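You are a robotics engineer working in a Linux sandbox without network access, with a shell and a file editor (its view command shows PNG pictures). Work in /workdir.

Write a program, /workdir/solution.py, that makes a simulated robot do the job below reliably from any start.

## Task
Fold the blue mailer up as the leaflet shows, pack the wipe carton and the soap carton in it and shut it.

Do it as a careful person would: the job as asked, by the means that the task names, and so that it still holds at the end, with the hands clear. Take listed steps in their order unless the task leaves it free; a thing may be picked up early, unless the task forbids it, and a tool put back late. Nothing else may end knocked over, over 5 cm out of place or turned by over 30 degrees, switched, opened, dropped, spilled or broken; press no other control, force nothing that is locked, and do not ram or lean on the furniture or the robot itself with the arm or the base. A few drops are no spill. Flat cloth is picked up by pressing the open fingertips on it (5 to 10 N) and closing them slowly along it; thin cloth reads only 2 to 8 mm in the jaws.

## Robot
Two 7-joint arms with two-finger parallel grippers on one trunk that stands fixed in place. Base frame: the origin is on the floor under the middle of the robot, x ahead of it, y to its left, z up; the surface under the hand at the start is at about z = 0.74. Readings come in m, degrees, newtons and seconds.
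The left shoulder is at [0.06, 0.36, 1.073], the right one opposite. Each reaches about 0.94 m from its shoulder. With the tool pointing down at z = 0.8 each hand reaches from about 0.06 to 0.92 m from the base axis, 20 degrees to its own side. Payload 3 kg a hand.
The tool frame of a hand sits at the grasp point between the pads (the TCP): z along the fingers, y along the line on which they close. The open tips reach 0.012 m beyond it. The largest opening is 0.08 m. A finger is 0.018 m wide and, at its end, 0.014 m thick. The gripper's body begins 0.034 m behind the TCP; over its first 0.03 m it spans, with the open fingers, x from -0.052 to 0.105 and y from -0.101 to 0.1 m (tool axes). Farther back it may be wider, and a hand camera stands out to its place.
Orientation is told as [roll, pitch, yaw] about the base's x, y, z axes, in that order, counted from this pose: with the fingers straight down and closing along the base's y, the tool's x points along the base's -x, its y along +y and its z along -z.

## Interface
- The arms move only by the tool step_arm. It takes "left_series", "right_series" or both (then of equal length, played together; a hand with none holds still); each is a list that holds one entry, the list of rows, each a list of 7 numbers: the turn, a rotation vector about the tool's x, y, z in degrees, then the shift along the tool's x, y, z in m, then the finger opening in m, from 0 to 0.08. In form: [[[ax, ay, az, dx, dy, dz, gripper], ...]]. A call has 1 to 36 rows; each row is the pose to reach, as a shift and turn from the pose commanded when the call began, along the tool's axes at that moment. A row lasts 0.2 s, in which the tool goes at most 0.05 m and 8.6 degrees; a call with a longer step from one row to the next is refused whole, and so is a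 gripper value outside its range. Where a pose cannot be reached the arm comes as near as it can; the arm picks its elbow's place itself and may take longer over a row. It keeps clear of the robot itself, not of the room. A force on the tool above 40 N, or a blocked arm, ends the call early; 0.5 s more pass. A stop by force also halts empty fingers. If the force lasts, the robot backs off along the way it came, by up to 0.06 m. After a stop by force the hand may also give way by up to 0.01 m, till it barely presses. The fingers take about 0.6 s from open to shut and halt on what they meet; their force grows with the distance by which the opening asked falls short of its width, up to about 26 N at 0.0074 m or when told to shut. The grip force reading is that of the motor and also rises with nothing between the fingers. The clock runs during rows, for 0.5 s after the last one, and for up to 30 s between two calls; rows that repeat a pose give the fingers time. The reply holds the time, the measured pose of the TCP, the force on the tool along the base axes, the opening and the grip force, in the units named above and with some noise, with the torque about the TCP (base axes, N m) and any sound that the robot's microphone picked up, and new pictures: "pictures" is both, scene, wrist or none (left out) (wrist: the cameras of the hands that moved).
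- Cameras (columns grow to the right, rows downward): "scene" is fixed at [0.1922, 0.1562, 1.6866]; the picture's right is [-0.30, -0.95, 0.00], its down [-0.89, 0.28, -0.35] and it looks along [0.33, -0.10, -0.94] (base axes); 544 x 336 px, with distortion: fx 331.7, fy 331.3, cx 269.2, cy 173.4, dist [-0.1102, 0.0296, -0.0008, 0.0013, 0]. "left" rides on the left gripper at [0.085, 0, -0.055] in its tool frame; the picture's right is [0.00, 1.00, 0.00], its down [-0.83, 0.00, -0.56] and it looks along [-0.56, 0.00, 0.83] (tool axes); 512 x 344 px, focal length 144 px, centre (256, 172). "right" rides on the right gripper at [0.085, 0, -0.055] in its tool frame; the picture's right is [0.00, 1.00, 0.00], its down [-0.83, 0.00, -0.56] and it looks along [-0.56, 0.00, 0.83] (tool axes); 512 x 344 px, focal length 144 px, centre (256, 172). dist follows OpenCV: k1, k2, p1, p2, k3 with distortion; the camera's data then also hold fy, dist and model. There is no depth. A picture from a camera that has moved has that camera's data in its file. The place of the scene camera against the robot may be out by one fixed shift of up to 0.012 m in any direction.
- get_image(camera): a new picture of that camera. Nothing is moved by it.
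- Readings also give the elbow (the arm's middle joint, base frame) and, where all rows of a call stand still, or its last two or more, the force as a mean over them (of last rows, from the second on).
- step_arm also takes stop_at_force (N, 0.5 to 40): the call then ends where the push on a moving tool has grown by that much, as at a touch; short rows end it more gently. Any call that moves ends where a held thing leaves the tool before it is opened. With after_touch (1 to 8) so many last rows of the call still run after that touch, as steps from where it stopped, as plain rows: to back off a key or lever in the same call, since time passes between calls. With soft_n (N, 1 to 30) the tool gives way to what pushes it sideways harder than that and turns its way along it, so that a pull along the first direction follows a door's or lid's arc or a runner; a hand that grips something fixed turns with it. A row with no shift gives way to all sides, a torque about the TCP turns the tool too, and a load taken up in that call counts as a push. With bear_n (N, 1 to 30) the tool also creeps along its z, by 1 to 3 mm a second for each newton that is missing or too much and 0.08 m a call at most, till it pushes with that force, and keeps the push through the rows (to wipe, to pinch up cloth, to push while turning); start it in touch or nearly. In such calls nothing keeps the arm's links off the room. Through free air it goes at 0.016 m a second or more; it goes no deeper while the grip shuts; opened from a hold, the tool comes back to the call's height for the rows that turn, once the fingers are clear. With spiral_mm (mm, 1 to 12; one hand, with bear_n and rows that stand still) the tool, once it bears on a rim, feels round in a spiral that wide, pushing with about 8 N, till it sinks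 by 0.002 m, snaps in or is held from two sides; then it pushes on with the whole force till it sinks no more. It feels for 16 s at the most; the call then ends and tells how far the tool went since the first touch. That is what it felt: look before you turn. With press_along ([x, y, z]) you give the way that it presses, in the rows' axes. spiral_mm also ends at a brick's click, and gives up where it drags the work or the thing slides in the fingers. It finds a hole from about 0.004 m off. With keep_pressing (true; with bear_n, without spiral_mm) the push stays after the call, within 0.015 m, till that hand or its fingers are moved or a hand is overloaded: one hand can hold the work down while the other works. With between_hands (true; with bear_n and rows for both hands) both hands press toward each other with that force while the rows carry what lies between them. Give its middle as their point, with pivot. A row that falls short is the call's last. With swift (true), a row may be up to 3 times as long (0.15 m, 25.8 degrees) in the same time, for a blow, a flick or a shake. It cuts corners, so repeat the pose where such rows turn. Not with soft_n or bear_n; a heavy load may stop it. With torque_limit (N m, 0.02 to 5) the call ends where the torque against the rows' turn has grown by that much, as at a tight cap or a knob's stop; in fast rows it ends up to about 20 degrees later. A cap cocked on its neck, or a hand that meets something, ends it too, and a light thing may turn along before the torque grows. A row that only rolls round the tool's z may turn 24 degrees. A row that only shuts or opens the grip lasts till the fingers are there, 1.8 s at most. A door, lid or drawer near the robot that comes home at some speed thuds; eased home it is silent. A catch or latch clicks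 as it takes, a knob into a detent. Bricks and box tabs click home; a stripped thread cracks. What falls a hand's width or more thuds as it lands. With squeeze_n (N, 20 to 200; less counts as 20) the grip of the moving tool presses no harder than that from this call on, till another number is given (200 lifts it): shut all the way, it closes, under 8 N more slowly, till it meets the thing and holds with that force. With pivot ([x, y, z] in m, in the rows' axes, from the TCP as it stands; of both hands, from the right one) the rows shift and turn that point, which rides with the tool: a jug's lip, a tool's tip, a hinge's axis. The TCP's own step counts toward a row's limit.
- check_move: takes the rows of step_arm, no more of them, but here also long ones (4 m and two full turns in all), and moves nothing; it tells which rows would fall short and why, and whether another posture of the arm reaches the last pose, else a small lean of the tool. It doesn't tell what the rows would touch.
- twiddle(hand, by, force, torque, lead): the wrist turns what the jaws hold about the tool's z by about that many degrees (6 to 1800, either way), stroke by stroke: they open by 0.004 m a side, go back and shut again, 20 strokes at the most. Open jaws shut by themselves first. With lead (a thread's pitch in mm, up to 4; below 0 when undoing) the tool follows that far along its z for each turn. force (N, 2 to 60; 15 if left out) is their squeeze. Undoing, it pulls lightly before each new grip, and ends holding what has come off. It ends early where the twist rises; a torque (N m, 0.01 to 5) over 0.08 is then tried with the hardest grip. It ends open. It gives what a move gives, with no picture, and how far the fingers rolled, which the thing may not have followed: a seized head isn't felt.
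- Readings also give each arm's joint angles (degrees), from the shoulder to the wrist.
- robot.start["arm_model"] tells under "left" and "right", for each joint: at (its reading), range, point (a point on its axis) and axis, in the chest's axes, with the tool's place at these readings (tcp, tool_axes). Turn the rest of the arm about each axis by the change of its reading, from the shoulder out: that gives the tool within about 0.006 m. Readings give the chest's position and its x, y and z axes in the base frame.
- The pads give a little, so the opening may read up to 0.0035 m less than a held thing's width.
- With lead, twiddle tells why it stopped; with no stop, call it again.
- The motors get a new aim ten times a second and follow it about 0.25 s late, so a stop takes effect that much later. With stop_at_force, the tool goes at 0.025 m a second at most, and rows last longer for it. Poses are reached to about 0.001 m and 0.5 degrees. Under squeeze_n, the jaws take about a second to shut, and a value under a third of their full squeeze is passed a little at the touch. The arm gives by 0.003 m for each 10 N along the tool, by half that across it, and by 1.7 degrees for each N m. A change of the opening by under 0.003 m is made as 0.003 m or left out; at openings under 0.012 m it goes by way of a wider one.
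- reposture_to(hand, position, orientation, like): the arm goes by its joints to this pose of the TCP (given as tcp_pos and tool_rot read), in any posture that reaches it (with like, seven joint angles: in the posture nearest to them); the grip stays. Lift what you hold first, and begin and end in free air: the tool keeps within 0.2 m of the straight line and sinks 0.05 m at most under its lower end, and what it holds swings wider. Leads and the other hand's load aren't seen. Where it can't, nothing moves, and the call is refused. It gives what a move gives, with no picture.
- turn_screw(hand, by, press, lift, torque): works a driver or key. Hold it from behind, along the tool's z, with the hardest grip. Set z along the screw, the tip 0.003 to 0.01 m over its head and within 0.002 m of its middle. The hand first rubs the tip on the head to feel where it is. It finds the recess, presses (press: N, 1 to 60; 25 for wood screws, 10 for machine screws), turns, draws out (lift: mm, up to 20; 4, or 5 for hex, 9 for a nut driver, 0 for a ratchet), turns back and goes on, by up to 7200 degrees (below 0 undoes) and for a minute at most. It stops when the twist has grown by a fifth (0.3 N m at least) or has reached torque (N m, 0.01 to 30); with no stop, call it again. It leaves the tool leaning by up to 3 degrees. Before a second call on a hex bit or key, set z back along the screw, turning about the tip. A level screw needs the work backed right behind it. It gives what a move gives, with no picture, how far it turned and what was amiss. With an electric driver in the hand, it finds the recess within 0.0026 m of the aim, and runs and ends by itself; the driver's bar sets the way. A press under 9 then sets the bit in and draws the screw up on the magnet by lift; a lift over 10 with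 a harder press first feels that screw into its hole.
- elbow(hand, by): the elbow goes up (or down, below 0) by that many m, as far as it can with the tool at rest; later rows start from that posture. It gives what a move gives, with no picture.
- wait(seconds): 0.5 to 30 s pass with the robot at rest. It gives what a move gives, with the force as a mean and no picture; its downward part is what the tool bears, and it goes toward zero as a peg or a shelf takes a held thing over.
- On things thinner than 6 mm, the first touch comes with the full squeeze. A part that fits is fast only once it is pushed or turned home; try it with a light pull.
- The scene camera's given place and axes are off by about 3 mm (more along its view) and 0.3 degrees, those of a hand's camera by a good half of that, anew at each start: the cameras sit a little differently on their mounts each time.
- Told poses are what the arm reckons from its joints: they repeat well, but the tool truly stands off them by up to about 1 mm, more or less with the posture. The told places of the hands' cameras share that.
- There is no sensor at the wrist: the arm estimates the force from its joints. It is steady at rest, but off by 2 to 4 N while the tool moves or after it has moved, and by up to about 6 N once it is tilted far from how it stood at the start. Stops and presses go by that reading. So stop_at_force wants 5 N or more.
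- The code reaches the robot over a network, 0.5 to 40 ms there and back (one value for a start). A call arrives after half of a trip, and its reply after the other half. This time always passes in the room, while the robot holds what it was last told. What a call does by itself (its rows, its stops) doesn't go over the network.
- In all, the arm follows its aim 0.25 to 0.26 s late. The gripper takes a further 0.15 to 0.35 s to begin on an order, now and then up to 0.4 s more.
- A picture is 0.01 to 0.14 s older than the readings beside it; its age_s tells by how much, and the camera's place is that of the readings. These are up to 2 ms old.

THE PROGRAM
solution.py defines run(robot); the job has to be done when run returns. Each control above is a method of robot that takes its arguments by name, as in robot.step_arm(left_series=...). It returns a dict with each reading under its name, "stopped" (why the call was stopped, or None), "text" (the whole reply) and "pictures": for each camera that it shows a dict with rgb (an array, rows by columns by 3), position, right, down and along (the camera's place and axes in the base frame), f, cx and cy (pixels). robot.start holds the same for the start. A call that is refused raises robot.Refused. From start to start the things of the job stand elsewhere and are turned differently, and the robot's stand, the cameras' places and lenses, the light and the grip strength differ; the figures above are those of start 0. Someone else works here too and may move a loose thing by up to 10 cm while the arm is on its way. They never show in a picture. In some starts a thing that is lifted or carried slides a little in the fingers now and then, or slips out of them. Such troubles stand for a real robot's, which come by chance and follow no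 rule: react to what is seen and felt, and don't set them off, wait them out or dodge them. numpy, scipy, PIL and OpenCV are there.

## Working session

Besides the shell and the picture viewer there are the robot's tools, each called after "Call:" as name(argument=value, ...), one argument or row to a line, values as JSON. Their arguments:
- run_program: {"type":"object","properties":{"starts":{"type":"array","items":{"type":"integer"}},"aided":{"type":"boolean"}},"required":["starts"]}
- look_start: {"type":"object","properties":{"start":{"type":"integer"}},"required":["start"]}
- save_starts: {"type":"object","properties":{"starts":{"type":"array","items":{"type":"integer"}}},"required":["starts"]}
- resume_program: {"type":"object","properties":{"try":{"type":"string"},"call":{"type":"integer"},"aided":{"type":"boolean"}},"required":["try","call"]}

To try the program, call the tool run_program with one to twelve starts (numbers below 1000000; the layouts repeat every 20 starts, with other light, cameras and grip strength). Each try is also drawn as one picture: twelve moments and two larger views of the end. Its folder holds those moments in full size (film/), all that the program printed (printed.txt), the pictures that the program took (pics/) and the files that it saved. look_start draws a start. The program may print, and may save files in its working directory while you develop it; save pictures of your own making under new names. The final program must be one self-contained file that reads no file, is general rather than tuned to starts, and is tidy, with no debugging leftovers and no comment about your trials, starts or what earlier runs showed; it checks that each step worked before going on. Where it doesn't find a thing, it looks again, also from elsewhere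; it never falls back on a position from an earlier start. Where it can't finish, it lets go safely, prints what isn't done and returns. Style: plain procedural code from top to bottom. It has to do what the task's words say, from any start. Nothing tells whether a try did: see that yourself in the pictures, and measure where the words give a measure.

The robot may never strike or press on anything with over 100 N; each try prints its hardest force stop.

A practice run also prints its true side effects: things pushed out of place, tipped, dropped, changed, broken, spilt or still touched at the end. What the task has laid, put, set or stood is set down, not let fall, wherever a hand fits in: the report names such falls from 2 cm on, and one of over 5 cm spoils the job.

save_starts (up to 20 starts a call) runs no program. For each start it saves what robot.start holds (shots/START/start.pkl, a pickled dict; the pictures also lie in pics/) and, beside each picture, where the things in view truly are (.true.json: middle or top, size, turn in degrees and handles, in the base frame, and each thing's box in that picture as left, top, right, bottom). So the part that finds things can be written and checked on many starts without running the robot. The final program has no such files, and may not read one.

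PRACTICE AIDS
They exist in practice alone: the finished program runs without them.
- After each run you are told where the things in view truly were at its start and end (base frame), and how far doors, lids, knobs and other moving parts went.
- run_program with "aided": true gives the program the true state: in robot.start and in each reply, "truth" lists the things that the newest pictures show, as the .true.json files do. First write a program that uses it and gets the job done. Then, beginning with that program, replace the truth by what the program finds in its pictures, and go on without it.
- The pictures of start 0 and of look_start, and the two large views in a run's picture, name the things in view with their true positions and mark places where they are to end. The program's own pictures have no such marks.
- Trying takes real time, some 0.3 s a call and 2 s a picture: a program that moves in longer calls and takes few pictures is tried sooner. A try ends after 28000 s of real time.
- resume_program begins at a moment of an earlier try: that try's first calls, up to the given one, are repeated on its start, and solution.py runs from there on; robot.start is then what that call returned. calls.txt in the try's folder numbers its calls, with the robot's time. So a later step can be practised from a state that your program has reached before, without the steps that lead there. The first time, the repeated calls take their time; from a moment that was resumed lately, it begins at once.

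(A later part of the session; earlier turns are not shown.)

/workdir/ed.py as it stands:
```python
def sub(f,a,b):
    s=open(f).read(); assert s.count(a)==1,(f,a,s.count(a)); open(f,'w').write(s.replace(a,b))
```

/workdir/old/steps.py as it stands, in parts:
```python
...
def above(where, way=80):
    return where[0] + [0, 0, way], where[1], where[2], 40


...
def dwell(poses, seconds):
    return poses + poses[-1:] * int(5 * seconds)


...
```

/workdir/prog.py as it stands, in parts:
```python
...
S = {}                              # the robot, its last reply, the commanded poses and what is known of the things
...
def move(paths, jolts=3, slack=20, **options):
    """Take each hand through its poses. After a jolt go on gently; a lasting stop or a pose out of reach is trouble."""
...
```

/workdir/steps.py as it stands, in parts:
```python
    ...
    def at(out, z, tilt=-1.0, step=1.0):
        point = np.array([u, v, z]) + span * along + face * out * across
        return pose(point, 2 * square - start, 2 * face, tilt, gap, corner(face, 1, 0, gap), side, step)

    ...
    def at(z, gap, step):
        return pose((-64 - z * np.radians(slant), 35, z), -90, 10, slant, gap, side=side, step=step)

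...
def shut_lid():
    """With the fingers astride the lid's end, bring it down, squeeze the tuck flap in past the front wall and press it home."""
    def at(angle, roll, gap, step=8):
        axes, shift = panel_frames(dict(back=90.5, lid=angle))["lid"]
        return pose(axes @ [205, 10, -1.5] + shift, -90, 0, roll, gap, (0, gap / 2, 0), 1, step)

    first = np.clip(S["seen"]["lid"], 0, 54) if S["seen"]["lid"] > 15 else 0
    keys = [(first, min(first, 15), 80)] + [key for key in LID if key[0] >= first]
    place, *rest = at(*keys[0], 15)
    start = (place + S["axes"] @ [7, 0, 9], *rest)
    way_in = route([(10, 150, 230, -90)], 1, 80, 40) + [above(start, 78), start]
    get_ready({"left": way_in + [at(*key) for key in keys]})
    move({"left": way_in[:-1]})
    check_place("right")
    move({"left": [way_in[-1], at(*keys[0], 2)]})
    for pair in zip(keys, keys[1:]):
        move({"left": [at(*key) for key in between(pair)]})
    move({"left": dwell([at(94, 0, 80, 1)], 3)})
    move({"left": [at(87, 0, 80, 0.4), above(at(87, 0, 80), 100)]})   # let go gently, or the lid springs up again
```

```bash
cd /workdir && cat head.py card.py core.py main.py b.sh dev.py
```

```text
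"""Fold the blue mailer, pack the wipe carton and the soap carton in it, and shut it.

Lengths are in mm and angles in degrees. The mailer's frame stands on the table under the middle of its base,
with u toward the lid and v to the left. Steps are written for the left hand; side -1 mirrors them.
Folded card springs back, so each crease is folded well past square and held there for a while.
"""
import re
from itertools import product

import cv2
import numpy as np
from scipy.ndimage import binary_propagation, map_coordinates
from scipy.optimize import least_squares
from scipy.spatial.transform import Rotation as Rot

HANDS = ("left", "right")
CAMERAS = (*HANDS, "scene")
SHOULDERS = {"left": (60, 360, 1073), "right": (60, -360, 1073)}
CARTONS = {"wipe carton": (115, 54, 18), "soap carton": (85, 52, 18)}
DOWN = np.diag([-1.0, 1.0, -1.0])   # the tool's axes with the fingers straight down
TIP = 12.0                          # the fingertips reach this far beyond the TCP
MIDDLE = (445, 0, 0)                # x, y and heading at which both arms reach the mailer best
LEAD = 8.0                          # a carton is held with its middle this far ahead of the fingers
WOOD = (138, 115, 83)               # pictures are balanced so that the table has this colour
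MARGIN = 2.0                        # edge points are taken this many pixels outside the card
S = {}                              # the robot, its last reply, the commanded poses and what is known of the things


class Trouble(Exception):
    """A step cannot go on as planned."""


def turn(axes, degrees):
    return Rot.from_euler(axes, degrees, degrees=True).as_matrix()


def expect(condition, complaint):
    if not condition:
        raise Trouble(complaint)


# ---------------------------------------------------------------- the mailer

# The blank, lying flat: parent, a point of the crease, the way from it into the panel, outline.
PANELS = {
    "base": (None, (0, 0), (1, 0), [(-64, -103), (64, -103), (64, 103), (-64, 103)]),
    "front": ("base", (-64, 0), (-1, 0), [(-126.8, -100), (-64, -100), (-64, 100), (-126.8, 100)]),
    "back": ("base", (64, 0), (1, 0), [(64, -100), (127, -100), (127, 100), (64, 100)]),
    "lid": ("back", (127, 0), (1, 0), [(127, -93), (251.5, -93), (251.5, 93), (127, 93)]),
    "tuck": ("lid", (251.5, 0), (1, 0), [(251.5, -88), (295, -88), (309, -74), (309, 74), (295, 88), (251.5, 88)]),
}
EAR = [(67, 100), (67, 157), (70, 160), (109, 160), (122.8, 135), (125.2, 100)]
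for sign, mark in ((1, "+"), (-1, "-")):
    for name, parent, crease, outline in (
            ("front ear", "front", 100, [(-u, v) for u, v in EAR]),
            ("back ear", "back", 100, EAR),
            ("outer", "base", 103, [(-65, 103), (65, 103), (65, 166.3), (-65, 166.3)]),
            ("top", "outer" + mark, 166.3, [(-61, 166.3), (61, 166.3), (61, 173.1), (-61, 173.1)]),
            ("inner", "top" + mark, 173.1, [(-61.4, 173.1), (61.4, 173.1), (58.3, 235.3), (-58.3, 235.3)]),
            ("wing", "lid", 92, [(128, 92), (139, 116), (159.5, 134), (182.4, 146.2), (226, 146.2), (246.5, 92)])):
        PANELS[name + mark] = (parent, (0, sign * crease), (0, sign), [(u, sign * v) for u, v in outline])


def panel_frames(angles):
    """For each panel, the turn and shift that take its points from the flat blank to the folded one."""
    frames = {"base": (np.eye(3), np.array([0, 0, 1.5]))}
    for name, (parent, crease, way, _) in list(PANELS.items())[1:]:
        fold = Rot.from_rotvec(np.array([way[1], -way[0], 0]) * np.radians(angles.get(name, 0))).as_matrix()
        axes, shift = frames[parent]
        crease = np.array([*crease, 0.0])
        frames[name] = (axes @ fold, shift + axes @ (crease - fold @ crease))
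    return frames


def set_box(x, y, heading):
    S["origin"], S["heading"], S["axes"] = np.array([x, y, S["table"]]), heading, turn("z", heading)


def box_place():
    return np.r_[S["origin"][:2], S["heading"]]


def in_box_frame(x, y):
    return (([x, y, 0] - S["origin"]) @ S["axes"])[:2]


# ---------------------------------------------------------------- moving

def hands_of(side):
    """The hand that works on this side of the mailer, and the one that holds the mailer meanwhile."""
    return HANDS if side > 0 else HANDS[::-1]


def measured(hand):
    """The TCP and the tool's axes as last read."""
    return 1000 * np.array(S["last"][hand + "_tcp_pos"]), turn("xyz", S["last"][hand + "_tool_rot"]) @ DOWN


def opening(hand):
    return 1000 * S["last"][hand + "_width"]


def pose(point, heading=0, lean=0, roll=0, gap=0, at=(0, 0, 0), side=1, step=40):
    """TCP, tool axes, opening and way per row that put the point `at` of the fingertips on `point` of the mailer's frame.

    At heading 0 the hand's camera is on the robot's side; lean tilts the hand toward its camera."""
    axes = S["axes"] @ turn("ZYX", [side * heading, -lean, side * roll]) @ DOWN
    place = S["origin"] + S["axes"] @ (np.array(point, float) * [1, side, 1])
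    return place - axes @ [at[0], side * at[1], TIP - at[2]], axes, gap, step


def route(points, side, gap=0, step=8):
    """Poses from rows of u, v, z, heading, lean and roll."""
    return [pose(p[:3], *p[3:], gap=gap, side=side, step=step) for p in points]


def between(keys):
    """These rows of numbers, filled in so that none changes by more than 4 from one row to the next."""
    return [keys[0]] + [key for start, end in zip(keys, keys[1:])
                        for key in np.linspace(start, end, int(np.abs(np.subtract(start, end)).max() / 4) + 2)[1:]]


def dwell(poses, seconds):
    return poses + poses[-1:] * int(5 * seconds)


def above(where, way=80):
    return where[0] + [0, 0, way], where[1], where[2], 40


def back_off(hand, way=80):
    """The pose reached by drawing the hand straight back from where it is."""
    place, axes, gap = S[hand]
    return place - way * axes[:, 2], axes, gap, 25


def pushing(hand, where, force):
    """The pose `where`, aimed so far beyond a touch that the arm's give makes this force (in the mailer's axes)."""
    outward = (where[0] - SHOULDERS[hand]) * [1, 1, 0]
    outward /= np.linalg.norm(outward)
    force = S["axes"] @ force
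    give = force * [0.43, 0.43, 0.38] + 0.13 * (outward * force[2] + np.array([0, 0, outward @ force]))
    return (where[0] + give, *where[1:])


def attitude(hand, axes):
    """Heading, pitch and roll of a tool, with the heading inside the range of that hand's wrist."""
    angles = Rot.from_matrix(axes @ DOWN).as_euler("ZYX", degrees=True)
    middle = -85 if hand == "left" else 90
    angles[0] = (angles[0] - middle + 180) % 360 + middle - 180
    return angles


def rows_through(hand, poses, start, most=8.3):
    place, angles = start[0], attitude(hand, start[1])
    rows = []
    for goal, axes, gap, step in poses:
        change = attitude(hand, axes) - angles
        samples = Rot.from_euler("ZYX", angles + np.linspace(0, 1, 21)[:, None] * change, degrees=True)
        swing = 20 * np.degrees((samples[:-1].inv() * samples[1:]).magnitude().max())
        count = int(np.ceil(max(1, np.linalg.norm(goal - place) / step - 1e-6, swing / most)))
        for part in np.arange(1, count + 1) / count:
            rows.append((place + (goal - place) * part, turn("ZYX", angles + change * part) @ DOWN, gap))
        place, angles = goal, angles + change
    return rows


def series(hand, rows):
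    place, axes = S[hand][:2]
    return [[np.r_[Rot.from_matrix(axes.T @ a).as_rotvec(degrees=True), axes.T @ (p - place) / 1000, gap / 1000].tolist()
             for p, a, gap in rows]]


def move(paths, jolts=3, slack=20, **options):
    """Take each hand through its poses. After a jolt go on gently; a lasting stop or a pose out of reach is trouble."""
    rows = {hand: rows_through(hand, paths.get(hand, []), S[hand]) or [S[hand]] for hand in HANDS}
    count = max(map(len, rows.values()))
    rows = {hand: r + r[-1:] * (count - len(r)) for hand, r in rows.items()}
    for first in range(0, count, 36):
        orders = {hand + "_series": series(hand, rows[hand][first:first + 36]) for hand in paths}
        reply = S["last"] = S["robot"].step_arm(**orders, **options)
        S["clicks"] += (reply.get("heard") or "").count("click")
        stop = re.search(r"row (\d+)", reply["stopped"] or "")
        reached = min(first + (int(stop[1]) if stop else 36), count) - 1
        for hand in HANDS:
            S[hand] = rows[hand][reached]
            if reply["stopped"] or hand + " hand out of reach" in reply["text"]:
                S[hand] = (*measured(hand), S[hand][2])
        if reply["stopped"]:
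            expect(jolts and not re.search("blocked|other arm", reply["stopped"]), reply["stopped"])
            move({hand: [(*rows[hand][reached], 2)] + [(*row, 15) for row in rows[hand][reached:]] for hand in HANDS}, jolts - 1)
            return
        for hand in HANDS:
            expect(np.linalg.norm(S[hand][0] - rows[hand][reached][0]) < slack, f"the {hand} arm does not get there")


def parked(hand):
    """The pose beside the mailer from which a hand's camera sees it, kept clear of the shoulder."""
    place, *rest = pose((-20, 250, 160), -90, gap=80, side=1 if hand == "left" else -1, step=45)
    place[0] = max(place[0], 400)
    return place, *rest


def park(height=0):
    move({hand: [above(parked(hand), height)] for hand in HANDS}, slack=np.inf)


def get_clear():
    """Let go of whatever the hands hold and take them up and away from the mailer."""
    move({hand: [(*measured(hand), min(opening(hand) + 20, 80), 2)] for hand in HANDS})
    for hand in HANDS:
        back = back_off(hand, 50)
        move({hand: [back, above(back, max(S["table"] + 290 - back[0][2], 0)), above(parked(hand), 120)]}, slack=np.inf)


# ---------------------------------------------------------------- postures of the arms

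def arm(hand, joints):
    """For these joint angles: the TCP, the tool's axes, the Jacobian, and points in elbow, forearm and wrist."""
    model = S["robot"].start["arm_model"][hand]
    axes, shift = np.array(S["last"]["chest axes"]).T, np.array(S["last"]["chest position"])
    points, ways = [], []
    for point, way, change in zip(np.array(model["point"]), np.array(model["axis"]), np.radians(joints - model["at"])):
        points.append(axes @ point + shift)
        ways.append(axes @ way)
        spin = cv2.Rodrigues(way * change)[0]
        axes, shift = axes @ spin, shift + axes @ (point - spin @ point)
    tcp = axes @ model["tcp"] + shift
    jacobian = np.hstack([np.cross(ways, tcp - points), ways]).T
    bulk = [points[3], (points[3] + points[5]) / 2, points[5], points[5] + ways[5] * (-0.08 if hand == "left" else 0.08), points[6]]
    return 1000 * tcp, axes @ np.array(model["tool_axes"]).T, jacobian, 1000 * np.array(bulk)


def follow(hand, joints, place, axes, rounds=2):
    """The joint angles that the arm takes on as its tool goes to a pose nearby."""
    for _ in range(rounds):
        tcp, tool, jacobian, _ = arm(hand, joints)
        error = np.r_[(place - tcp) / 1000, cv2.Rodrigues(axes @ tool.T)[0].ravel()]
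        change = np.degrees(jacobian.T @ np.linalg.solve(jacobian @ jacobian.T + 1e-5 * np.eye(6), error))
        joints = joints + change / max(1, np.abs(change).max() / 30)
    return joints


def rehearse(hand, joints, poses, others):
    """How much room an arm keeps, on its way through these poses, from its limits, its shoulder, the lid and the other arm."""
    low, high = np.array(S["robot"].start["arm_model"][hand]["range"]).T
    rooms, trail = [], []
    lid_axes, lid_shift = panel_frames(S["angles"])["lid"]
    for place, axes, _ in rows_through(hand, [(*p[:3], 90) for p in poses], arm(hand, joints)[:2], 16):
        joints = follow(hand, joints, place, axes)
        bulk = arm(hand, joints)[3]
        lid = np.abs(((bulk[:4] - S["origin"]) @ S["axes"] - lid_shift) @ lid_axes - [200, 0, 10]) - [105, 125, 20]
        rooms.append(min(2 * np.min([joints - low, high - joints]), joints[3] - 30, joints[5] + 13,
                         (bulk[0, 1] if hand == "left" else -bulk[0, 1]) / 6, (bulk[0, 2] - 1050) / 3,
                         np.linalg.norm((bulk[2:4] - SHOULDERS[hand]) * [1, 1, 0.8], axis=1).min() / 2 - 100,
                         np.linalg.norm(np.maximum(lid, 0), axis=1).min() - 55,
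                         np.linalg.norm(bulk[:4, None] - others, axis=2).min(initial=999) / 2 - 60))
        trail.append(bulk)
    return min(rooms) + 0.1 * np.mean(rooms), np.vstack(trail)


def choose_postures(paths):
    """The room that the parked arms can keep on these paths, and the joint angles that each has to take on first."""
    others, rooms, postures = np.zeros((0, 3)), [], {}
    for hand, poses in paths.items():
        rest = parked(hand)
        high = above(rest, 150)
        room, trail = rehearse(hand, np.array(S["last"][hand + "_joint angles"]), poses + [rest], others)
        for swing in range(-45, 76, 15) if room < 22 else ():
            guess = np.array([-70 * np.sign(swing), abs(swing), 90 * np.sign(swing), 140, -swing, 50, swing - 75.0])
            joints = follow(hand, guess, *high[:2], 8)
            result = rehearse(hand, joints, [high, rest] + poses + [rest], others)
            if result[0] > room + 2:
                postures[hand], (room, trail) = joints, result
        rooms.append(room)
        others = trail
    return min(rooms), postures


def get_ready(paths):
    """Where the way through these poses needs it, swing an arm's elbow round, high above the table."""
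    for hand, joints in choose_postures(paths)[1].items():
        high = above(parked(hand), 150)
        move({hand: [high]})
        S["last"] = S["robot"].reposture_to(hand=hand, position=(high[0] / 1000).tolist(), like=joints.tolist(),
                                            orientation=Rot.from_matrix(high[1] @ DOWN).as_euler("xyz", degrees=True).tolist())
        move({hand: [parked(hand)]})


# ---------------------------------------------------------------- the job

def find_mailer():
    """Find the flat blank, and let it show how the cameras sit."""
    early = [view_of(camera, picture) for camera, picture in S["robot"].start["pictures"].items()]
    set_box(*MIDDLE)
    search_mailer(early, range(-180, 180, 15))
    if fit_mailer(early, {})[2] < 0.4:
        set_box(*MIDDLE)   # not seen yet: the hands look for it from both sides of the middle
    first = S["origin"]
    look()
    S["table views"] = S["views"] + early
    calibrate(S["table views"] if np.linalg.norm(S["origin"] - first) < 8 else S["views"])


def on_side(angles, mark):
    return {name + mark: angle for name, angle in angles.items()}


EARS = {"front ear": 85, "back ear": 85}
WALL = {"outer": 90, "top": 90, "inner": 90}
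# What to do, how, the angles that it leaves, and what has to be seen or heard at least.
STEPS = [
    ("raise the front wall", raise_front_wall, (), {"front": 32}, {"front": 14}),
    ("crease the front wall", crease_front_wall, (), {"front": 84, "front ear+": 0, "front ear-": 0}, {"front": 72}),
    ("raise the back wall", raise_back_wall, (), {"back": 45, "lid": 0, "tuck": 0}, {"back": 25}),
    ("crease the back wall", crease_back_wall, (), {"back": 75}, {"back": 66}),
    ("fold the left ears", fold_ears, (1,), on_side(EARS, "+"), {"front ear+": 45, "back ear+": 45}),
    ("fold the right ears", fold_ears, (-1,), on_side(EARS, "-"), {"front ear-": 45, "back ear-": 45}),
    ("roll the right wall", roll_side_wall, (-1,), on_side(WALL, "-") | {"front": 90, "back": 89}, {"outer-": 78, "clicks": 2}),
    ("roll the left wall", roll_side_wall, (1,), on_side(WALL, "+"), {"outer+": 78, "clicks": 2}),
    ("pack the wipe carton", pack, ("wipe carton", 34), {}, {"wipe carton": True}),
    ("pack the soap carton", pack, ("soap carton", -34), {}, {"soap carton": True}),
    ("bend the tuck flap", bend_tuck, (), {"tuck": 91}, {"tuck": 60}),
    ("bend the left wing", bend_wing, (1,), {"wing+": 90}, {"wing+": 60}),
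    ("bend the right wing", bend_wing, (-1,), {"wing-": 90}, {"wing-": 60}),
    ("shut the lid", shut_lid, (), {"lid": 90}, {"lid": 86}),
]


def carry_out(what, step, arguments, angles, least):
    """Do a step and look whether it worked; try again if it did not."""
    S["clicks"] = 0
    for failures in range(5):
        S["failures"] = failures
        try:
            step(*arguments)
        except (Trouble, S["robot"].Refused) as trouble:
            print(f"Trying to {what}: {trouble}")
            get_clear()
        look(angles)
        found = S["seen"] | {"clicks": S["clicks"]} | {name: is_packed(name, S["views"]) for name in CARTONS}
        if all(found[name] >= value for name, value in least.items()):
            S["angles"] = S["angles"] | angles
            return
    raise Trouble("it did not work in five tries")


def run(robot):
    S.update(robot=robot, last=robot.start, table=740.0, angles={}, clicks=0, errors=dict.fromkeys(CAMERAS, np.zeros(6)))
    for hand in HANDS:
        S[hand] = (*measured(hand), 80)
    left = list(STEPS)
    try:
        find_mailer()
        while left:
            carry_out(*left[0])
            left.pop(0)
        print("The mailer is folded, packed and shut.")
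    except (Trouble, robot.Refused) as trouble:
        print(f"Stopped: {trouble}. Not done: {', '.join(step[0] for step in left)}.")
#!/bin/bash
# usage: b.sh [until] [run step]
cd /workdir && cat head.py card.py core.py vision.py steps.py main.py > prog.py && cat prog.py dev.py > solution.py
echo "UNTIL = ${1:-99}" >> solution.py
[ -n "$2" ] && python3 -c "
import pickle,glob,sys
d=glob.glob('runs/$2*')[0]; s=pickle.load(open(d+'/log.pkl','rb'))[1][$3]; print('RESUME =',s); print(d,'call',s['call'],file=sys.stderr)" >> solution.py
python3 -m py_compile solution.py


# ---------------- development aids
import pickle, sys, time
np.set_printoptions(precision=1, suppress=True, linewidth=200)
TR = {}; LOG = []; N = [0]; STATES = {}; RESUME = None; UNTIL = 99; FAKE = False
SHORT={'front':'fw','back':'bw','lid':'l','tuck':'tf'}
for m,n in (('+','l'),('-','r')):
    for a,b in (('front ear','fe'),('back ear','be'),('outer','ow'),('top','wt'),('inner','iw'),('wing','lw')): SHORT[a+m]=n+b
def note(r):
    for t in r.get('truth', []):
        n = t['name']
        if 'now' in t: TR[''.join(w[0] for w in n.split()[2:])] = t['now']
        else: TR[n] = t
class Spy:
    def __init__(s, robot): s.r = robot; s.start = robot.start; s.Refused = robot.Refused
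    def __getattr__(s, name):
        def call(**k):
            N[0] += 1
            r = getattr(s.r, name)(**k); note(r)
            f = sys._getframe(1); w = []
            while f and f.f_code.co_name != 'carry_out': w.append(f.f_code.co_name + ':%d' % f.f_lineno); f = f.f_back
            if name != 'get_image':
                LOG.append(dict(n=N[0], name=name, k=k, w=w, r={k: v for k, v in r.items() if k != 'pictures'}, c={h: S[h] for h in HANDS}, o=S['origin'], a=S['axes'], tr=dict(TR)))
                extra = [l for l in r['text'].splitlines() if not l.startswith(('t:', 'left_', 'right_', 'chest', 'left joints', 'right joints', 'pictures', 'stops so', 'truth'))]
                if extra and extra != ['heard: click, click']: print(' !%d' % N[0], ' '.join(extra).replace('(the readings are from after the stop)','').replace('the force on the tool passed its limit','F').replace('; the commanded pose is now the measured one','')[:130])
            return r
        return call
_look, _carry, _run, _find = look, carry_out, run, find_mailer
NOTES = []; _slid = slid_by
def slid_by(name, hand):
    r = _slid(name, hand); print('slid', r, end=' '); return r
def look(hoped=None):
    _look(hoped); o = []
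    if 'blue mailer' in TR:
        t = TR['blue mailer']; o += ['e', np.r_[S['origin'][:2], S['heading']] - [*(1000*np.array(t['centre'][:2])), t['yaw']+90]]
    NOTES.append(' '.join(map(str, ['  ', N[0], np.round(np.r_[S['origin'][:2], S['heading']]).astype(int), *o, *['%s %.0f/%.0f' % (SHORT[k], S['seen'][k], TR.get(SHORT[k], np.nan)) for k in hoped or {} if k in S['seen']], 'q%.2f' % fit_mailer(S['views'], S['seen'])[2], 'c%d' % len(S['cartons'])])))
def carry_out(what, *a):
    i = [s[0] for s in ALL].index(what)
    STATES[i] = dict(call=N[0], step=i, box=[*map(float, S['origin'][:2]), float(S['heading'])], angles=S['angles'], errors={k: v.tolist() for k, v in S['errors'].items()})
    if i >= UNTIL: raise SystemError
    NOTES.append('%d %s @%d t%.0f' % (i, what.replace(' the', ''), N[0], S['last']['t']))
    if FAKE and i in FAKE:
        d = np.random.default_rng(i + N[0]); b = d.uniform(0, 6.28); r = d.uniform(30, 100)
        set_box(*(S['origin'][:2] + r * np.array([np.cos(b), np.sin(b)])), S['heading'] + d.uniform(-12, 12)); print(i, '%.0f@%.0f' % (r, np.degrees(b)), end=' ')
    _carry(what, *a)
def find_mailer():
    if not RESUME: return _find()
    N[0] = RESUME['call']; S['angles'] = RESUME['angles']; S['errors'] = {k: np.array(v) for k, v in RESUME['errors'].items()}; set_box(*RESUME['box'])
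    look(); S['table views'] = S['views']
ALL = list(STEPS)
def run(robot):
    robot.start.setdefault('arm_model', {'left': {'at': [9.05, 0.97, 6.12, 127.7, -0.14, 51.32, 15.28], 'range': [[-164.0, 164.0], [-99.0, 99.0], [-164.0, 164.0], [6.0, 174.0], [-164.0, 164.0], [-33.0, 179.0], [-209.0, 119.0]], 'point': [[0.06, 0.36, 0.0], [0.06, 0.36, 0.0], [0.0653, 0.3592, 0.316], [0.1449, 0.3376, 0.3146], [0.484, 0.2453, 0.1391], [0.484, 0.2453, 0.1391], [0.5689, 0.2222, 0.0321]], 'axis': [[0.0, 0.0, -1.0], [0.1573, 0.9875, 0.0], [-0.0168, 0.0027, -0.9999], [0.2616, 0.9652, -0.0018], [-0.7533, 0.2054, 0.6247], [0.2631, 0.9648, 0.0001], [-0.0003, 0.0, 1.0]], 'slides': [False, False, False, False, False, False, False], 'tcp': [0.5689, 0.2222, -0.0679], 'tool_axes': [[-1.0, -0.0005, -0.0003], [-0.0005, 1.0, 0.0], [0.0003, 0.0, -1.0]]}, 'right': {'at': [5.62, -0.67, 4.88, 119.41, 0.06, 61.19, 10.48], 'range': [[-164.0, 164.0], [-99.0, 99.0], [-164.0, 164.0], [6.0, 174.0], [-164.0, 164.0], [-33.0, 179.0], [-209.0, 119.0]], 'point': [[0.06, -0.36, 0.0], [0.06, -0.36, 0.0], [0.0563, -0.3604, 0.316], [0.1374, -0.3453, 0.3169], [0.5075, -0.2768, 0.2046], [0.5075, -0.2768, 0.2046], [0.5941, -0.2608, 0.0977]], 'axis': [[0.0, 0.0, 1.0], [-0.098, 0.9952, 0.0], [-0.0116, -0.0011, 0.9999], [-0.1823, 0.9832, -0.001], [0.8621, 0.1594, -0.481], [-0.1818, 0.9833, -0.0001], [0.001, 0.0001, -1.0]], 'slides': [False, False, False, False, False, False, False], 'tcp': [0.5943, -0.2608, -0.0023], 'tool_axes': [[-1.0, 0.0001, -0.001], [0.0, 1.0, 0.0001], [0.001, 0.0001, -1.0]]}})
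    if RESUME: del STEPS[:RESUME['step']]
    note(robot.start)
    try: _run(Spy(robot)); l = TR.get('l'); S['robot'].wait(seconds=30); photo('scene'); print('lid', l, TR.get('l'))
    except SystemError: pass
    finally: pickle.dump((LOG, STATES), open('log.pkl', 'wb')); open('notes.txt', 'w').write('\n'.join(NOTES))
```

```bash
cd /workdir && cat vision.py
```

```text
# ---------------------------------------------------------------- seeing

def grown(mask, size):
    """A mask without its specks, made wider."""
    clean = cv2.morphologyEx(np.uint8(mask), cv2.MORPH_OPEN, np.ones((3, 3), np.uint8))
    return cv2.dilate(clean, np.ones((size, size), np.uint8)) > 0


def view_of(camera, picture):
    """A picture with masks of the things' colours, and points along the edges where blue card meets the table's wood."""
    rgb = cv2.GaussianBlur(np.float32(picture["rgb"]), (0, 0), 0.7) + 4
    if camera in HANDS:
        rgb = rgb[:int(picture["cy"] + 0.72 * picture["f"])]   # the other rows show the gripper's body
    red, green, blue = np.moveaxis(rgb, -1, 0)
    brown = rgb[(red > 1.3 * blue) & (red > 1.05 * green) & (green > 1.1 * blue) & (blue > 0.55 * green)]
    if len(brown) > 500:   # the table's wood tells the light and the colour cast
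        rgb *= WOOD / np.median(brown[brown[:, 1] >= np.median(brown[:, 1])], axis=0)
    red, green, blue = np.moveaxis(rgb, -1, 0)
    warm, cool = red / green, blue / green
    card = (blue > 1.55 * red) & (cool > 1.18)
    wood = (red > 1.25 * blue) & (cool < 0.92) & (red > 45)
    pale = grown((warm > 0.8) & (warm < 1.12) & (cool > 0.85) & (cool < 1.25) & (green > 50), 1)
    masks = {"table": card | (warm > 1.1) & (warm < 1.38) & (cool > 0.56) & (cool < 0.86),
             "wipe carton": binary_propagation(grown(pale & (blue > 130), 1), mask=pale),
             "soap carton": (warm > 1.2) & (cool > 0.93) & (red > 50)}

    box = np.ones((7, 7), np.uint8)
    level = blue - red - (cv2.dilate(blue - red, box) + cv2.erode(blue - red, box)) / 2
    slope = np.stack(np.gradient(blue - red)[::-1], -1)
    steep = np.linalg.norm(slope, axis=-1)
    found = grown(card, 7) & grown(wood, 7) & (np.abs(level) < 0.5 * steep)
    outward = (level[found] / steep[found] + MARGIN + 0.35) / steep[found]
    edge = np.argwhere(found)[:, ::-1] + 0.5 - outward[:, None] * slope[found]
    return dict(picture, camera=camera, edge=edge[::len(edge) // 400 + 1], masks=masks,
                inland=cv2.distanceTransform(np.uint8(wood), cv2.DIST_L2, 5))


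def photo(camera):
    return view_of(camera, S["robot"].get_image(camera=camera)["pictures"][camera])


def project(view, points):
    """The pixels at which a camera, with its mounting error, sees these points of the base frame."""
    error = S["errors"][view["camera"]]
    seen = (points - 1000 * np.array(view["position"])) @ np.array([view["right"], view["down"], view["along"]]).T
    seen = (seen - error[:3]) @ cv2.Rodrigues(np.radians(error[3:] / 10))[0]
    flat = seen[..., :2] / np.maximum(seen[..., 2:], 5)
    square = np.minimum((flat ** 2).sum(-1, keepdims=True), 2)
    k1, k2 = view.get("dist", (0, 0))[:2]
    return flat * (1 + k1 * square + k2 * square ** 2) * [view["f"], view.get("fy", view["f"])] + [view["cx"], view["cy"]]


def sample(view, image, points):
    """The values that one of a view's images has at these points of the base frame."""
    return map_coordinates(np.float32(image), np.moveaxis(project(view, points)[..., ::-1] - 0.5, -1, 0), float, order=1)


def slabs(place, angles):
    """The corners of every panel in the base frame."""
    axes = turn("z", place[2])
    return [(np.array([(*p, z) for p in PANELS[name][3] for z in (-1.5, 1.5)]) @ fold.T + shift) @ axes.T + [*place[:2], S["table"]]
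            for name, (fold, shift) in panel_frames(angles).items()]


def misfit(views, solids):
    """How far each edge point lies outside the outline of these convex solids, in pixels."""
    misses = []
    for view in views:
        distances = []
        for corners in np.split(project(view, np.vstack(solids)), np.cumsum([len(s) for s in solids])[:-1]):
            hull = corners[cv2.convexHull(np.float32(corners), returnPoints=False)[:, 0]]
            normals = (np.roll(hull, -1, 0) - hull)[:, ::-1] * [1, -1]
            normals /= np.linalg.norm(normals, axis=1, keepdims=True) + 1e-9
            distances.append((normals @ view["edge"].T - (normals * hull).sum(1, keepdims=True)).max(0))
        misses.append(np.min(distances, axis=0) - MARGIN)
    return np.concatenate(misses)


def settle(residuals, guess):
    """The values near a guess that leave the least residuals, stray edge points aside."""
    for scale in (5, 0.8):
        fit = least_squares(lambda x: residuals(guess + 10 * x), np.zeros(len(guess)), loss="cauchy", f_scale=scale, max_nfev=15, ftol=1e-3)
        guess = guess + 10 * fit.x
    return guess


def best_of(residuals, guesses, scale):
    return min(guesses, key=lambda guess: np.log1p((residuals(guess) / scale) ** 2).sum())


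def search_mailer(views, turns):
    """Find the mailer anywhere near where it is thought to be."""
    views = [dict(view, edge=view["edge"][::4]) for view in views]

    def residuals(place):
        return misfit(views, slabs(place, S["angles"]))

    shifts = range(-160, 161, 40)
    places = [settle(residuals, best_of(residuals, box_place() + list(product(shifts, shifts, [angle])), 10))
              for angle in turns]
    x, y, heading = best_of(residuals, places, 2)
    set_box(x, y, (heading + 180) % 360 - 180)


def explained(views, place, angles):
    """The share of the edges in these views that a mailer with this place and these angles accounts for."""
    misses = misfit(views, slabs(place, angles))
    return np.sum(np.abs(misses) < 1.5) / max(len(misses), 200)


def fit_mailer(views, likely, unsure=()):
    """The mailer's place and the angles of its creases that fit these views, and the share of edges that they explain."""
    names = list(dict.fromkeys([*unsure, *likely]))
    expected = np.array([likely.get(name, 0) for name in names], float)
    spread = np.array([120 if name in unsure else 20 for name in names])

    def residuals(values):
        solids = slabs(values[:3], dict(zip(names, values[3:])))
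        on_wood = [np.maximum(sample(view, view["inland"], np.vstack(solids)) - 2.5, 0) for view in views]
        return np.concatenate([misfit(views, solids), *on_wood * 3, np.repeat((values[3:] - expected) / spread, 16)])

    values = settle(residuals, np.r_[box_place(), expected])
    for k in range(3, 3 + len(unsure)):
        values = best_of(residuals, [np.r_[values[:k], angle, values[k + 1:]] for angle in (values[k], *range(0, 100, 8))], 2)
    values = settle(residuals, values)
    angles = dict(zip(names, values[3:]))
    return values[:3], angles, explained(views, values[:3], angles)


def calibrate(views):
    """Work out how the cameras sit on their mounts from views of the flat blank, and place the blank exactly."""
    spread = np.repeat([4, 4, 4, 4, 25, 8], 3)

    def residuals(values):
        S["errors"] = dict(zip(CAMERAS, values[3:].reshape(3, 6)))
        return np.r_[misfit(views, slabs(values[:3], {})), np.repeat(values[3:] / spread, 9)]

    values = settle(residuals, np.r_[box_place(), np.zeros(18)])
    S["errors"] = dict(zip(CAMERAS, values[3:].reshape(3, 6)))
    set_box(*values[:3])


def spot_carton(name, views):
    """The middle and the heading of a carton that lies on the table, or None if no view shows it whole."""
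    *size, height = CARTONS[name]
    ticks = np.arange(-480, 480, 1.5)
    grid = np.stack(np.meshgrid(ticks, ticks, [height]), -1)[:, :, 0] + S["origin"]
    best, least = None, np.inf
    for view in views:
        top = grown(sample(view, view["masks"][name], grid) > 0.5, 1)
        for outline in cv2.findContours(np.uint8(top), cv2.RETR_EXTERNAL, cv2.CHAIN_APPROX_SIMPLE)[0]:
            outline = np.float32(grid[outline[:, 0, 1], outline[:, 0, 0], :2])
            middle, sides, heading = cv2.minAreaRect(outline)
            if sides[0] < sides[1]:
                sides, heading = sides[::-1], heading + 90
            excess = np.subtract(sides, size)
            if excess.min() < -9 or excess.max() > 25 or cv2.contourArea(cv2.convexHull(outline)) < 0.85 * np.prod(sides):
                continue
            axes, middle = turn("z", heading), np.array([*middle, S["table"]])
            to_camera = (1000 * np.array(view["position"]) - middle) @ axes
            ring = [(a * (sides[0] / 2 + 22), b * (sides[1] / 2 + 22), height) for a, b in product((-1, 0, 1), repeat=2) if a or b]
            doubt = np.abs(excess).sum() + np.linalg.norm(to_camera) / 30
            if doubt < least and sample(view, view["masks"]["table"], middle + np.array(ring) @ axes.T).mean() > 0.35:
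                flank = np.clip(excess + 1, 0, height * np.abs(to_camera[:2]) / to_camera[2]) * np.sign(to_camera[:2])
                best, least = np.r_[middle[:2] - axes[:2, :2] @ flank / 2, heading], doubt
    return best


def spot_again(name, spot, view):
    """Where a close view shows a carton. If its outline runs into something behind it, it has to cover its known place."""
    found = spot_carton(name, [view])
    if found is not None:
        return found
    length, width, height = CARTONS[name]
    rim = np.array([(a * (length / 2 - 10), b * (width / 2 - 5), height) for a, b in product((-1, 0, 1), (-1, 1))])
    covered = sample(view, view["masks"][name], rim @ turn("z", spot[2]).T + [*spot[:2], S["table"]])
    expect(covered.min() > 0.3, f"the {name} is no longer where it was")
    return spot


def slid_by(name, hand):
    """How far a held carton sits ahead of its place in the hand, judged by the end that faces the hand's camera."""
    view, (place, axes) = photo(hand), measured(hand)
    shifts = np.arange(-25, 25, 0.5)
    strip = np.stack(np.meshgrid(CARTONS[name][0] / 2 - LEAD - shifts, range(-22, 23, 4), [TIP + 6]), -1)[:, :, 0]
    return shifts[np.argmax(sample(view, view["masks"][name], place + strip @ axes.T).mean(axis=0) > 0.5)]


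def on_table(points):
    """Which of these points of the base frame were seen to lie on the bare table or on the mailer."""
    return np.max([sample(view, view["masks"]["table"], points) for view in S["table views"]], axis=0) > 0.5


def is_packed(name, views):
    """Whether a carton's colour shows on the floor of the mailer."""
    floor = np.array(list(product(range(-40, 41, 4), range(-72, 73, 4), [21]))) @ S["axes"].T + S["origin"]
    return sum(sample(view, view["masks"][name], floor).mean() > 0.07 for view in views) >= 2


def room_from_cartons(points):
    """The least distance along the table from these points to a carton."""
    return min([np.linalg.norm(np.maximum(np.abs((points - [x, y, 0]) @ turn("z", heading)) - np.divide(CARTONS[name], 2), 0)[:, :2], axis=1).min()
                for name, (x, y, heading) in S["cartons"].items()], default=999)


def judge_folds(views, hoped):
    """The fit with the hoped-for angles, unless other angles of those creases explain the views clearly better."""
    fits = [fit_mailer(views, S["angles"] | hoped)]
    for guess in (hoped, {name: 0.55 * angle for name, angle in hoped.items()}, {}) if hoped else ():
        fits.append(fit_mailer(views, S["angles"] | guess, [name for name in hoped if hoped[name]]))
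    return next(fit for fit in fits if fit[2] > max(other[2] for other in fits) - 0.03)


def look(hoped=None):
    """Find the mailer and the cartons, from higher up if need be. `hoped` holds angles that a step was to leave."""
    hoped, known = hoped or {}, box_place()
    first = 160 if hoped.get("tuck") else 0   # from lower down a bent tuck flap is out of view
    for height in (first, 100, 180):
        park(height)
        S["views"] = views = [photo(camera) for camera in CAMERAS]
        if height != first:
            search_mailer(views, range(-45, 46, 15) if S["angles"] else range(-180, 180, 15))
        if not S["angles"] and not hoped:
            calibrate(views)
        place, S["seen"], share = judge_folds(views, hoped)
        set_box(*place if share > 0.4 else known)
        if share > 0.6:
            break
    expect(share > 0.6, "the mailer cannot be made out in the pictures")
    if height:
        park()
        views += [photo(hand) for hand in HANDS]
        place, S["seen"], _ = fit_mailer(views, S["seen"])
        set_box(*place)
    S["cartons"] = {name: spot for name in CARTONS if (spot := spot_carton(name, views)) is not None}


def check_place(hand):
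    """Make sure, with this hand's camera and the fixed one, that nobody has moved the mailer."""
    views = [photo(hand), photo("scene")]
    (x, y, heading), _, share = fit_mailer(views, S["seen"])
    near = share > 0.35 and np.hypot(*in_box_frame(x, y)) < 6 and abs(heading - S["heading"]) < 3.5
    expect(near or explained(views, box_place(), S["seen"]) > max(share, 0.55), "the mailer has moved")
```

```bash
cd /workdir && cat t26.py; python3 t26.py '071*'; python3 t26.py '070*'; python3 t26.py '06[5-9]*' | tail -50; cat x1.py; cat ex.sh
```

```text
import pickle,glob,numpy as np,sys
for d in sorted(glob.glob('runs/'+sys.argv[1])):
    L,ST=pickle.load(open(d+'/log.pkl','rb'))
    E=[e for e in L if any(w.startswith('shut_lid') for w in e['w']) and not any(w.startswith('get_ready') for w in e['w'])]; k=0
    for i,e in enumerate(E):
        if i+1==len(E) or E[i+1]['n']-e['n']>3:
            p=E[i-1]; A=p['a'].T; c=lambda e,n:A@(1000*np.array(e['tr'][n]['centre'])-e['o']); tip=A@(1000*np.array(p['r']['left_tcp_pos'])-p['o'])
            nxt=[x for x in L if x['n']>e['n']+4]; k+=1
            if k<3: print(d[5:8]+d[14:],e['n'],'z%.1f u%.0f F%.0f box%.0f tf %.1f %.1f fw %.1f bw %.1f wipe %.0f->%.0f l%.1f'%(tip[2]-12,tip[0]-c(p,'blue mailer')[0],p['r']['left_ft_force'][2],c(p,'blue mailer')[0],p['tr']['tf'],e['tr']['tf'],p['tr']['fw'],p['tr']['bw'],(c(E[0],'wipe carton')-c(E[0],'blue mailer'))[0],(c(e,'wipe carton')-c(e,'blue mailer'))[0],(nxt or [e])[0]['tr']['l']))
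071283 405 z63.5 u-37 F10 box-18 tf 90.6 90.6 fw 89.3 bw 91.2 wipe 3->3 l90.5
071285 388 z63.3 u-35 F10 box-19 tf 90.1 90.1 fw 89.3 bw 91.2 wipe 4->4 l90.9
071286 378 z63.6 u-33 F12 box-21 tf 90.0 90.0 fw 89.2 bw 91.2 wipe 3->4 l90.9
071289 382 z63.7 u-38 F10 box-17 tf 90.2 90.2 fw 89.3 bw 91.2 wipe 3->3 l90.9
071290 409 z63.3 u-37 F12 box-18 tf 90.4 90.2 fw 89.3 bw 91.1 wipe 4->4 l89.7
071299 347 z63.4 u-35 F10 box-19 tf 90.5 90.5 fw 89.2 bw 91.2 wipe 3->4 l90.9
070262 383 z67.9 u-38 F4 box-17 tf 95.2 100.1 fw 89.5 bw 91.2 wipe 5->4 l75.8
070262 398 z67.7 u-54 F3 box0 tf 92.8 99.7 fw 89.3 bw 90.8 wipe 5->4 l76.7
070272 372 z67.6 u-37 F6 box-18 tf 94.5 99.7 fw 89.4 bw 91.2 wipe 4->3 l76.3
070272 390 z67.5 u-55 F3 box1 tf 91.9 99.8 fw 89.3 bw 90.7 wipe 5->4 l76.4
070280 379 z68.0 u-33 F3 box-21 tf 94.5 99.8 fw 89.5 bw 91.2 wipe 4->1 l76.3
070280 397 z67.4 u-54 F1 box0 tf 92.4 99.5 fw 89.3 bw 90.7 wipe 4->1 l76.9
070281 337 z67.7 u-38 F4 box-17 tf 94.0 90.5 fw 89.3 bw 91.2 wipe 4->4 l90.9
070284 396 z67.9 u-35 F6 box-20 tf 93.2 100.0 fw 89.3 bw 91.2 wipe 3->4 l76.0
070284 411 z66.8 u-54 F3 box-0 tf 91.3 99.4 fw 89.3 bw 90.9 wipe 3->4 l77.0
070285 389 z67.8 u-33 F7 box-22 tf 95.2 99.7 fw 89.6 bw 91.1 wipe 3->2 l76.3
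070285 407 z67.3 u-54 F2 box-0 tf 92.2 99.3 fw 89.3 bw 90.7 wipe 4->3 l77.2
070288 352 z67.7 u-38 F4 box-16 tf 85.3 85.3 fw 89.4 bw 91.2 wipe 4->4 l76.6
070288 367 z67.3 u-56 F3 box1 tf 91.6 99.2 fw 89.3 bw 90.9 wipe 4->4 l77.4
070289 378 z68.2 u-37 F5 box-17 tf 94.0 100.0 fw 89.4 bw 91.2 wipe 4->3 l76.1
070289 393 z67.4 u-54 F2 box0 tf 91.7 99.6 fw 89.3 bw 91.0 wipe 5->4 l76.8
070293 407 z68.3 u-35 F8 box-20 tf 95.6 90.3 fw 89.6 bw 91.1 wipe 4->4 l89.4
070295 359 z68.0 u-36 F6 box-19 tf 94.2 90.2 fw 89.4 bw 91.2 wipe 5->3 l90.7
070297 350 z67.5 u-32 F5 box-23 tf 94.0 100.0 fw 89.4 bw 91.2 wipe 4->4 l75.9
070297 368 z67.4 u-53 F3 box-1 tf 91.9 90.1 fw 89.3 bw 90.8 wipe 4->4 l90.1
070298 375 z68.1 u-34 F6 box-20 tf 93.9 99.9 fw 89.3 bw 91.2 wipe 3->2 l76.2
070298 393 z67.3 u-54 F4 box-1 tf 91.7 99.4 fw 89.3 bw 91.0 wipe 4->3 l77.2
065241 343 z67.8 u-37 F4 box-18 tf 93.9 90.8 fw 89.3 bw 91.2 wipe 5->4 l90.6
065260 393 z68.5 u-36 F5 box-19 tf 95.9 90.0 fw 89.7 bw 91.2 wipe 3->3 l90.0
065263 377 z68.5 u-37 F6 box-18 tf 94.9 90.3 fw 89.6 bw 91.1 wipe 4->3 l90.8
065265 381 z68.0 u-34 F6 box-20 tf 94.9 90.2 fw 89.5 bw 91.2 wipe 3->2 l90.9
065266 371 z67.8 u-35 F3 box-20 tf 94.2 90.4 fw 89.4 bw 91.2 wipe 3->4 l90.8
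065267 386 z68.1 u-37 F5 box-17 tf 94.6 90.4 fw 89.5 bw 91.2 wipe 3->2 l90.9
065270 371 z68.1 u-32 F5 box-22 tf 95.3 90.4 fw 89.5 bw 91.2 wipe 4->3 l90.9
065271 362 z68.1 u-35 F6 box-19 tf 95.2 90.6 fw 89.5 bw 91.2 wipe 4->4 l90.8
065274 328 z67.9 u-38 F6 box-17 tf 94.7 90.3 fw 89.5 bw 91.1 wipe 4->4 l90.8
065276 420 z68.1 u-36 F4 box-20 tf 94.7 100.2 fw 89.5 bw 91.2 wipe 3->4 l75.5
065276 438 z67.3 u-54 F3 box-1 tf 92.1 90.3 fw 89.3 bw 90.9 wipe 3->4 l90.9
def experiment():
    def at(angle, roll, gap, step=8):
        axes, shift = panel_frames(dict(back=90.5, lid=angle))["lid"]
        return pose(axes @ [205, 10, -1.5] + shift, -90, 0, roll, gap, (0, gap / 2, 0), 1, step)
    def show(t):
        for c in ('left', 'right'): S['robot'].get_image(camera=c)
        print(t, 'z%.1f' % (measured('left')[0][2]-752), S['last']['left_ft_force'][2], *['%s=%s' % (k, TR.get(k)) for k in ('l','tf','bw','fw')])
    show('start')
    for a in (90, 91, 92, 93, 94, 95, 96, 97):
        move({'left': [at(a, 0, 80, 1)]}); show(a)
    move({'left': dwell([at(97, 0, 80, 1)], 3)}); show('dwelt')
    for a in (95, 93, 91, 89, 80):
        move({'left': [at(a, 0, 80, 1)]}); show(a)
    move({'left': [above(at(89, 0, 80), 100)]}); show('up')
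#!/bin/bash
# ex.sh run call file : solution.py = program + dev + experiment from that call on
cd /workdir && ./b.sh && python3 - "$@" >> solution.py <<'P'
import pickle,glob,sys,numpy as np
d=glob.glob('runs/%s*'%sys.argv[1])[0]; L,ST=pickle.load(open(d+'/log.pkl','rb')); n=int(sys.argv[2])
e=next(e for e in L if e['n']>n); st=ST[max(k for k in ST if ST[k]['call']<=n)]
print('''
_run2 = run
def _run(robot):
    S.update(robot=robot, last=robot.start, table=740.0, angles=%r, clicks=0, failures=0, errors={k: np.array(v) for k, v in %r.items()})
    set_box(%r, %r, %r); S['origin'][2] = %r; S['seen'] = dict(S['angles']); N[0] = %d
    for h, c in %r.items(): S[h] = (np.array(c[0]), np.array(c[1]), c[2])
    experiment()
''' % (st['angles'], st['errors'], float(e['o'][0]), float(e['o'][1]), float(np.degrees(np.arctan2(e['a'][1,0], e['a'][0,0]))), float(e['o'][2]), n, {h:(c[0].tolist(), c[1].tolist(), float(c[2])) for h,c in e['c'].items()}))
print(open(sys.argv[3]).read())
P
python3 -m py_compile solution.py
```

```bash
cd /workdir && python3 - <<'E'
from ed import sub
sub('steps.py', '''    move({"left": dwell([at(94, 0, 80, 1)], 3)})
    move({"left": [at(87, 0, 80, 0.4), above(at(87, 0, 80), 100)]})   # let go gently, or the lid springs up again''',
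'''    move({"left": dwell([at(93 - S["failures"] % 2, 0, 80, 1)], 3)})   # lightly: after a hard press the lid springs up again
    move({"left": [at(87, 0, 80, 0.4), above(at(87, 0, 80), 100)]})''')
E
./b.sh && tail -5 steps.py
```

```text
    move({"left": [way_in[-1], at(*keys[0], 2)]})
    for pair in zip(keys, keys[1:]):
        move({"left": [at(*key) for key in between(pair)]})
    move({"left": dwell([at(93 - S["failures"] % 2, 0, 80, 1)], 3)})   # lightly: after a hard press the lid springs up again
    move({"left": [at(87, 0, 80, 0.4), above(at(87, 0, 80), 100)]})
```

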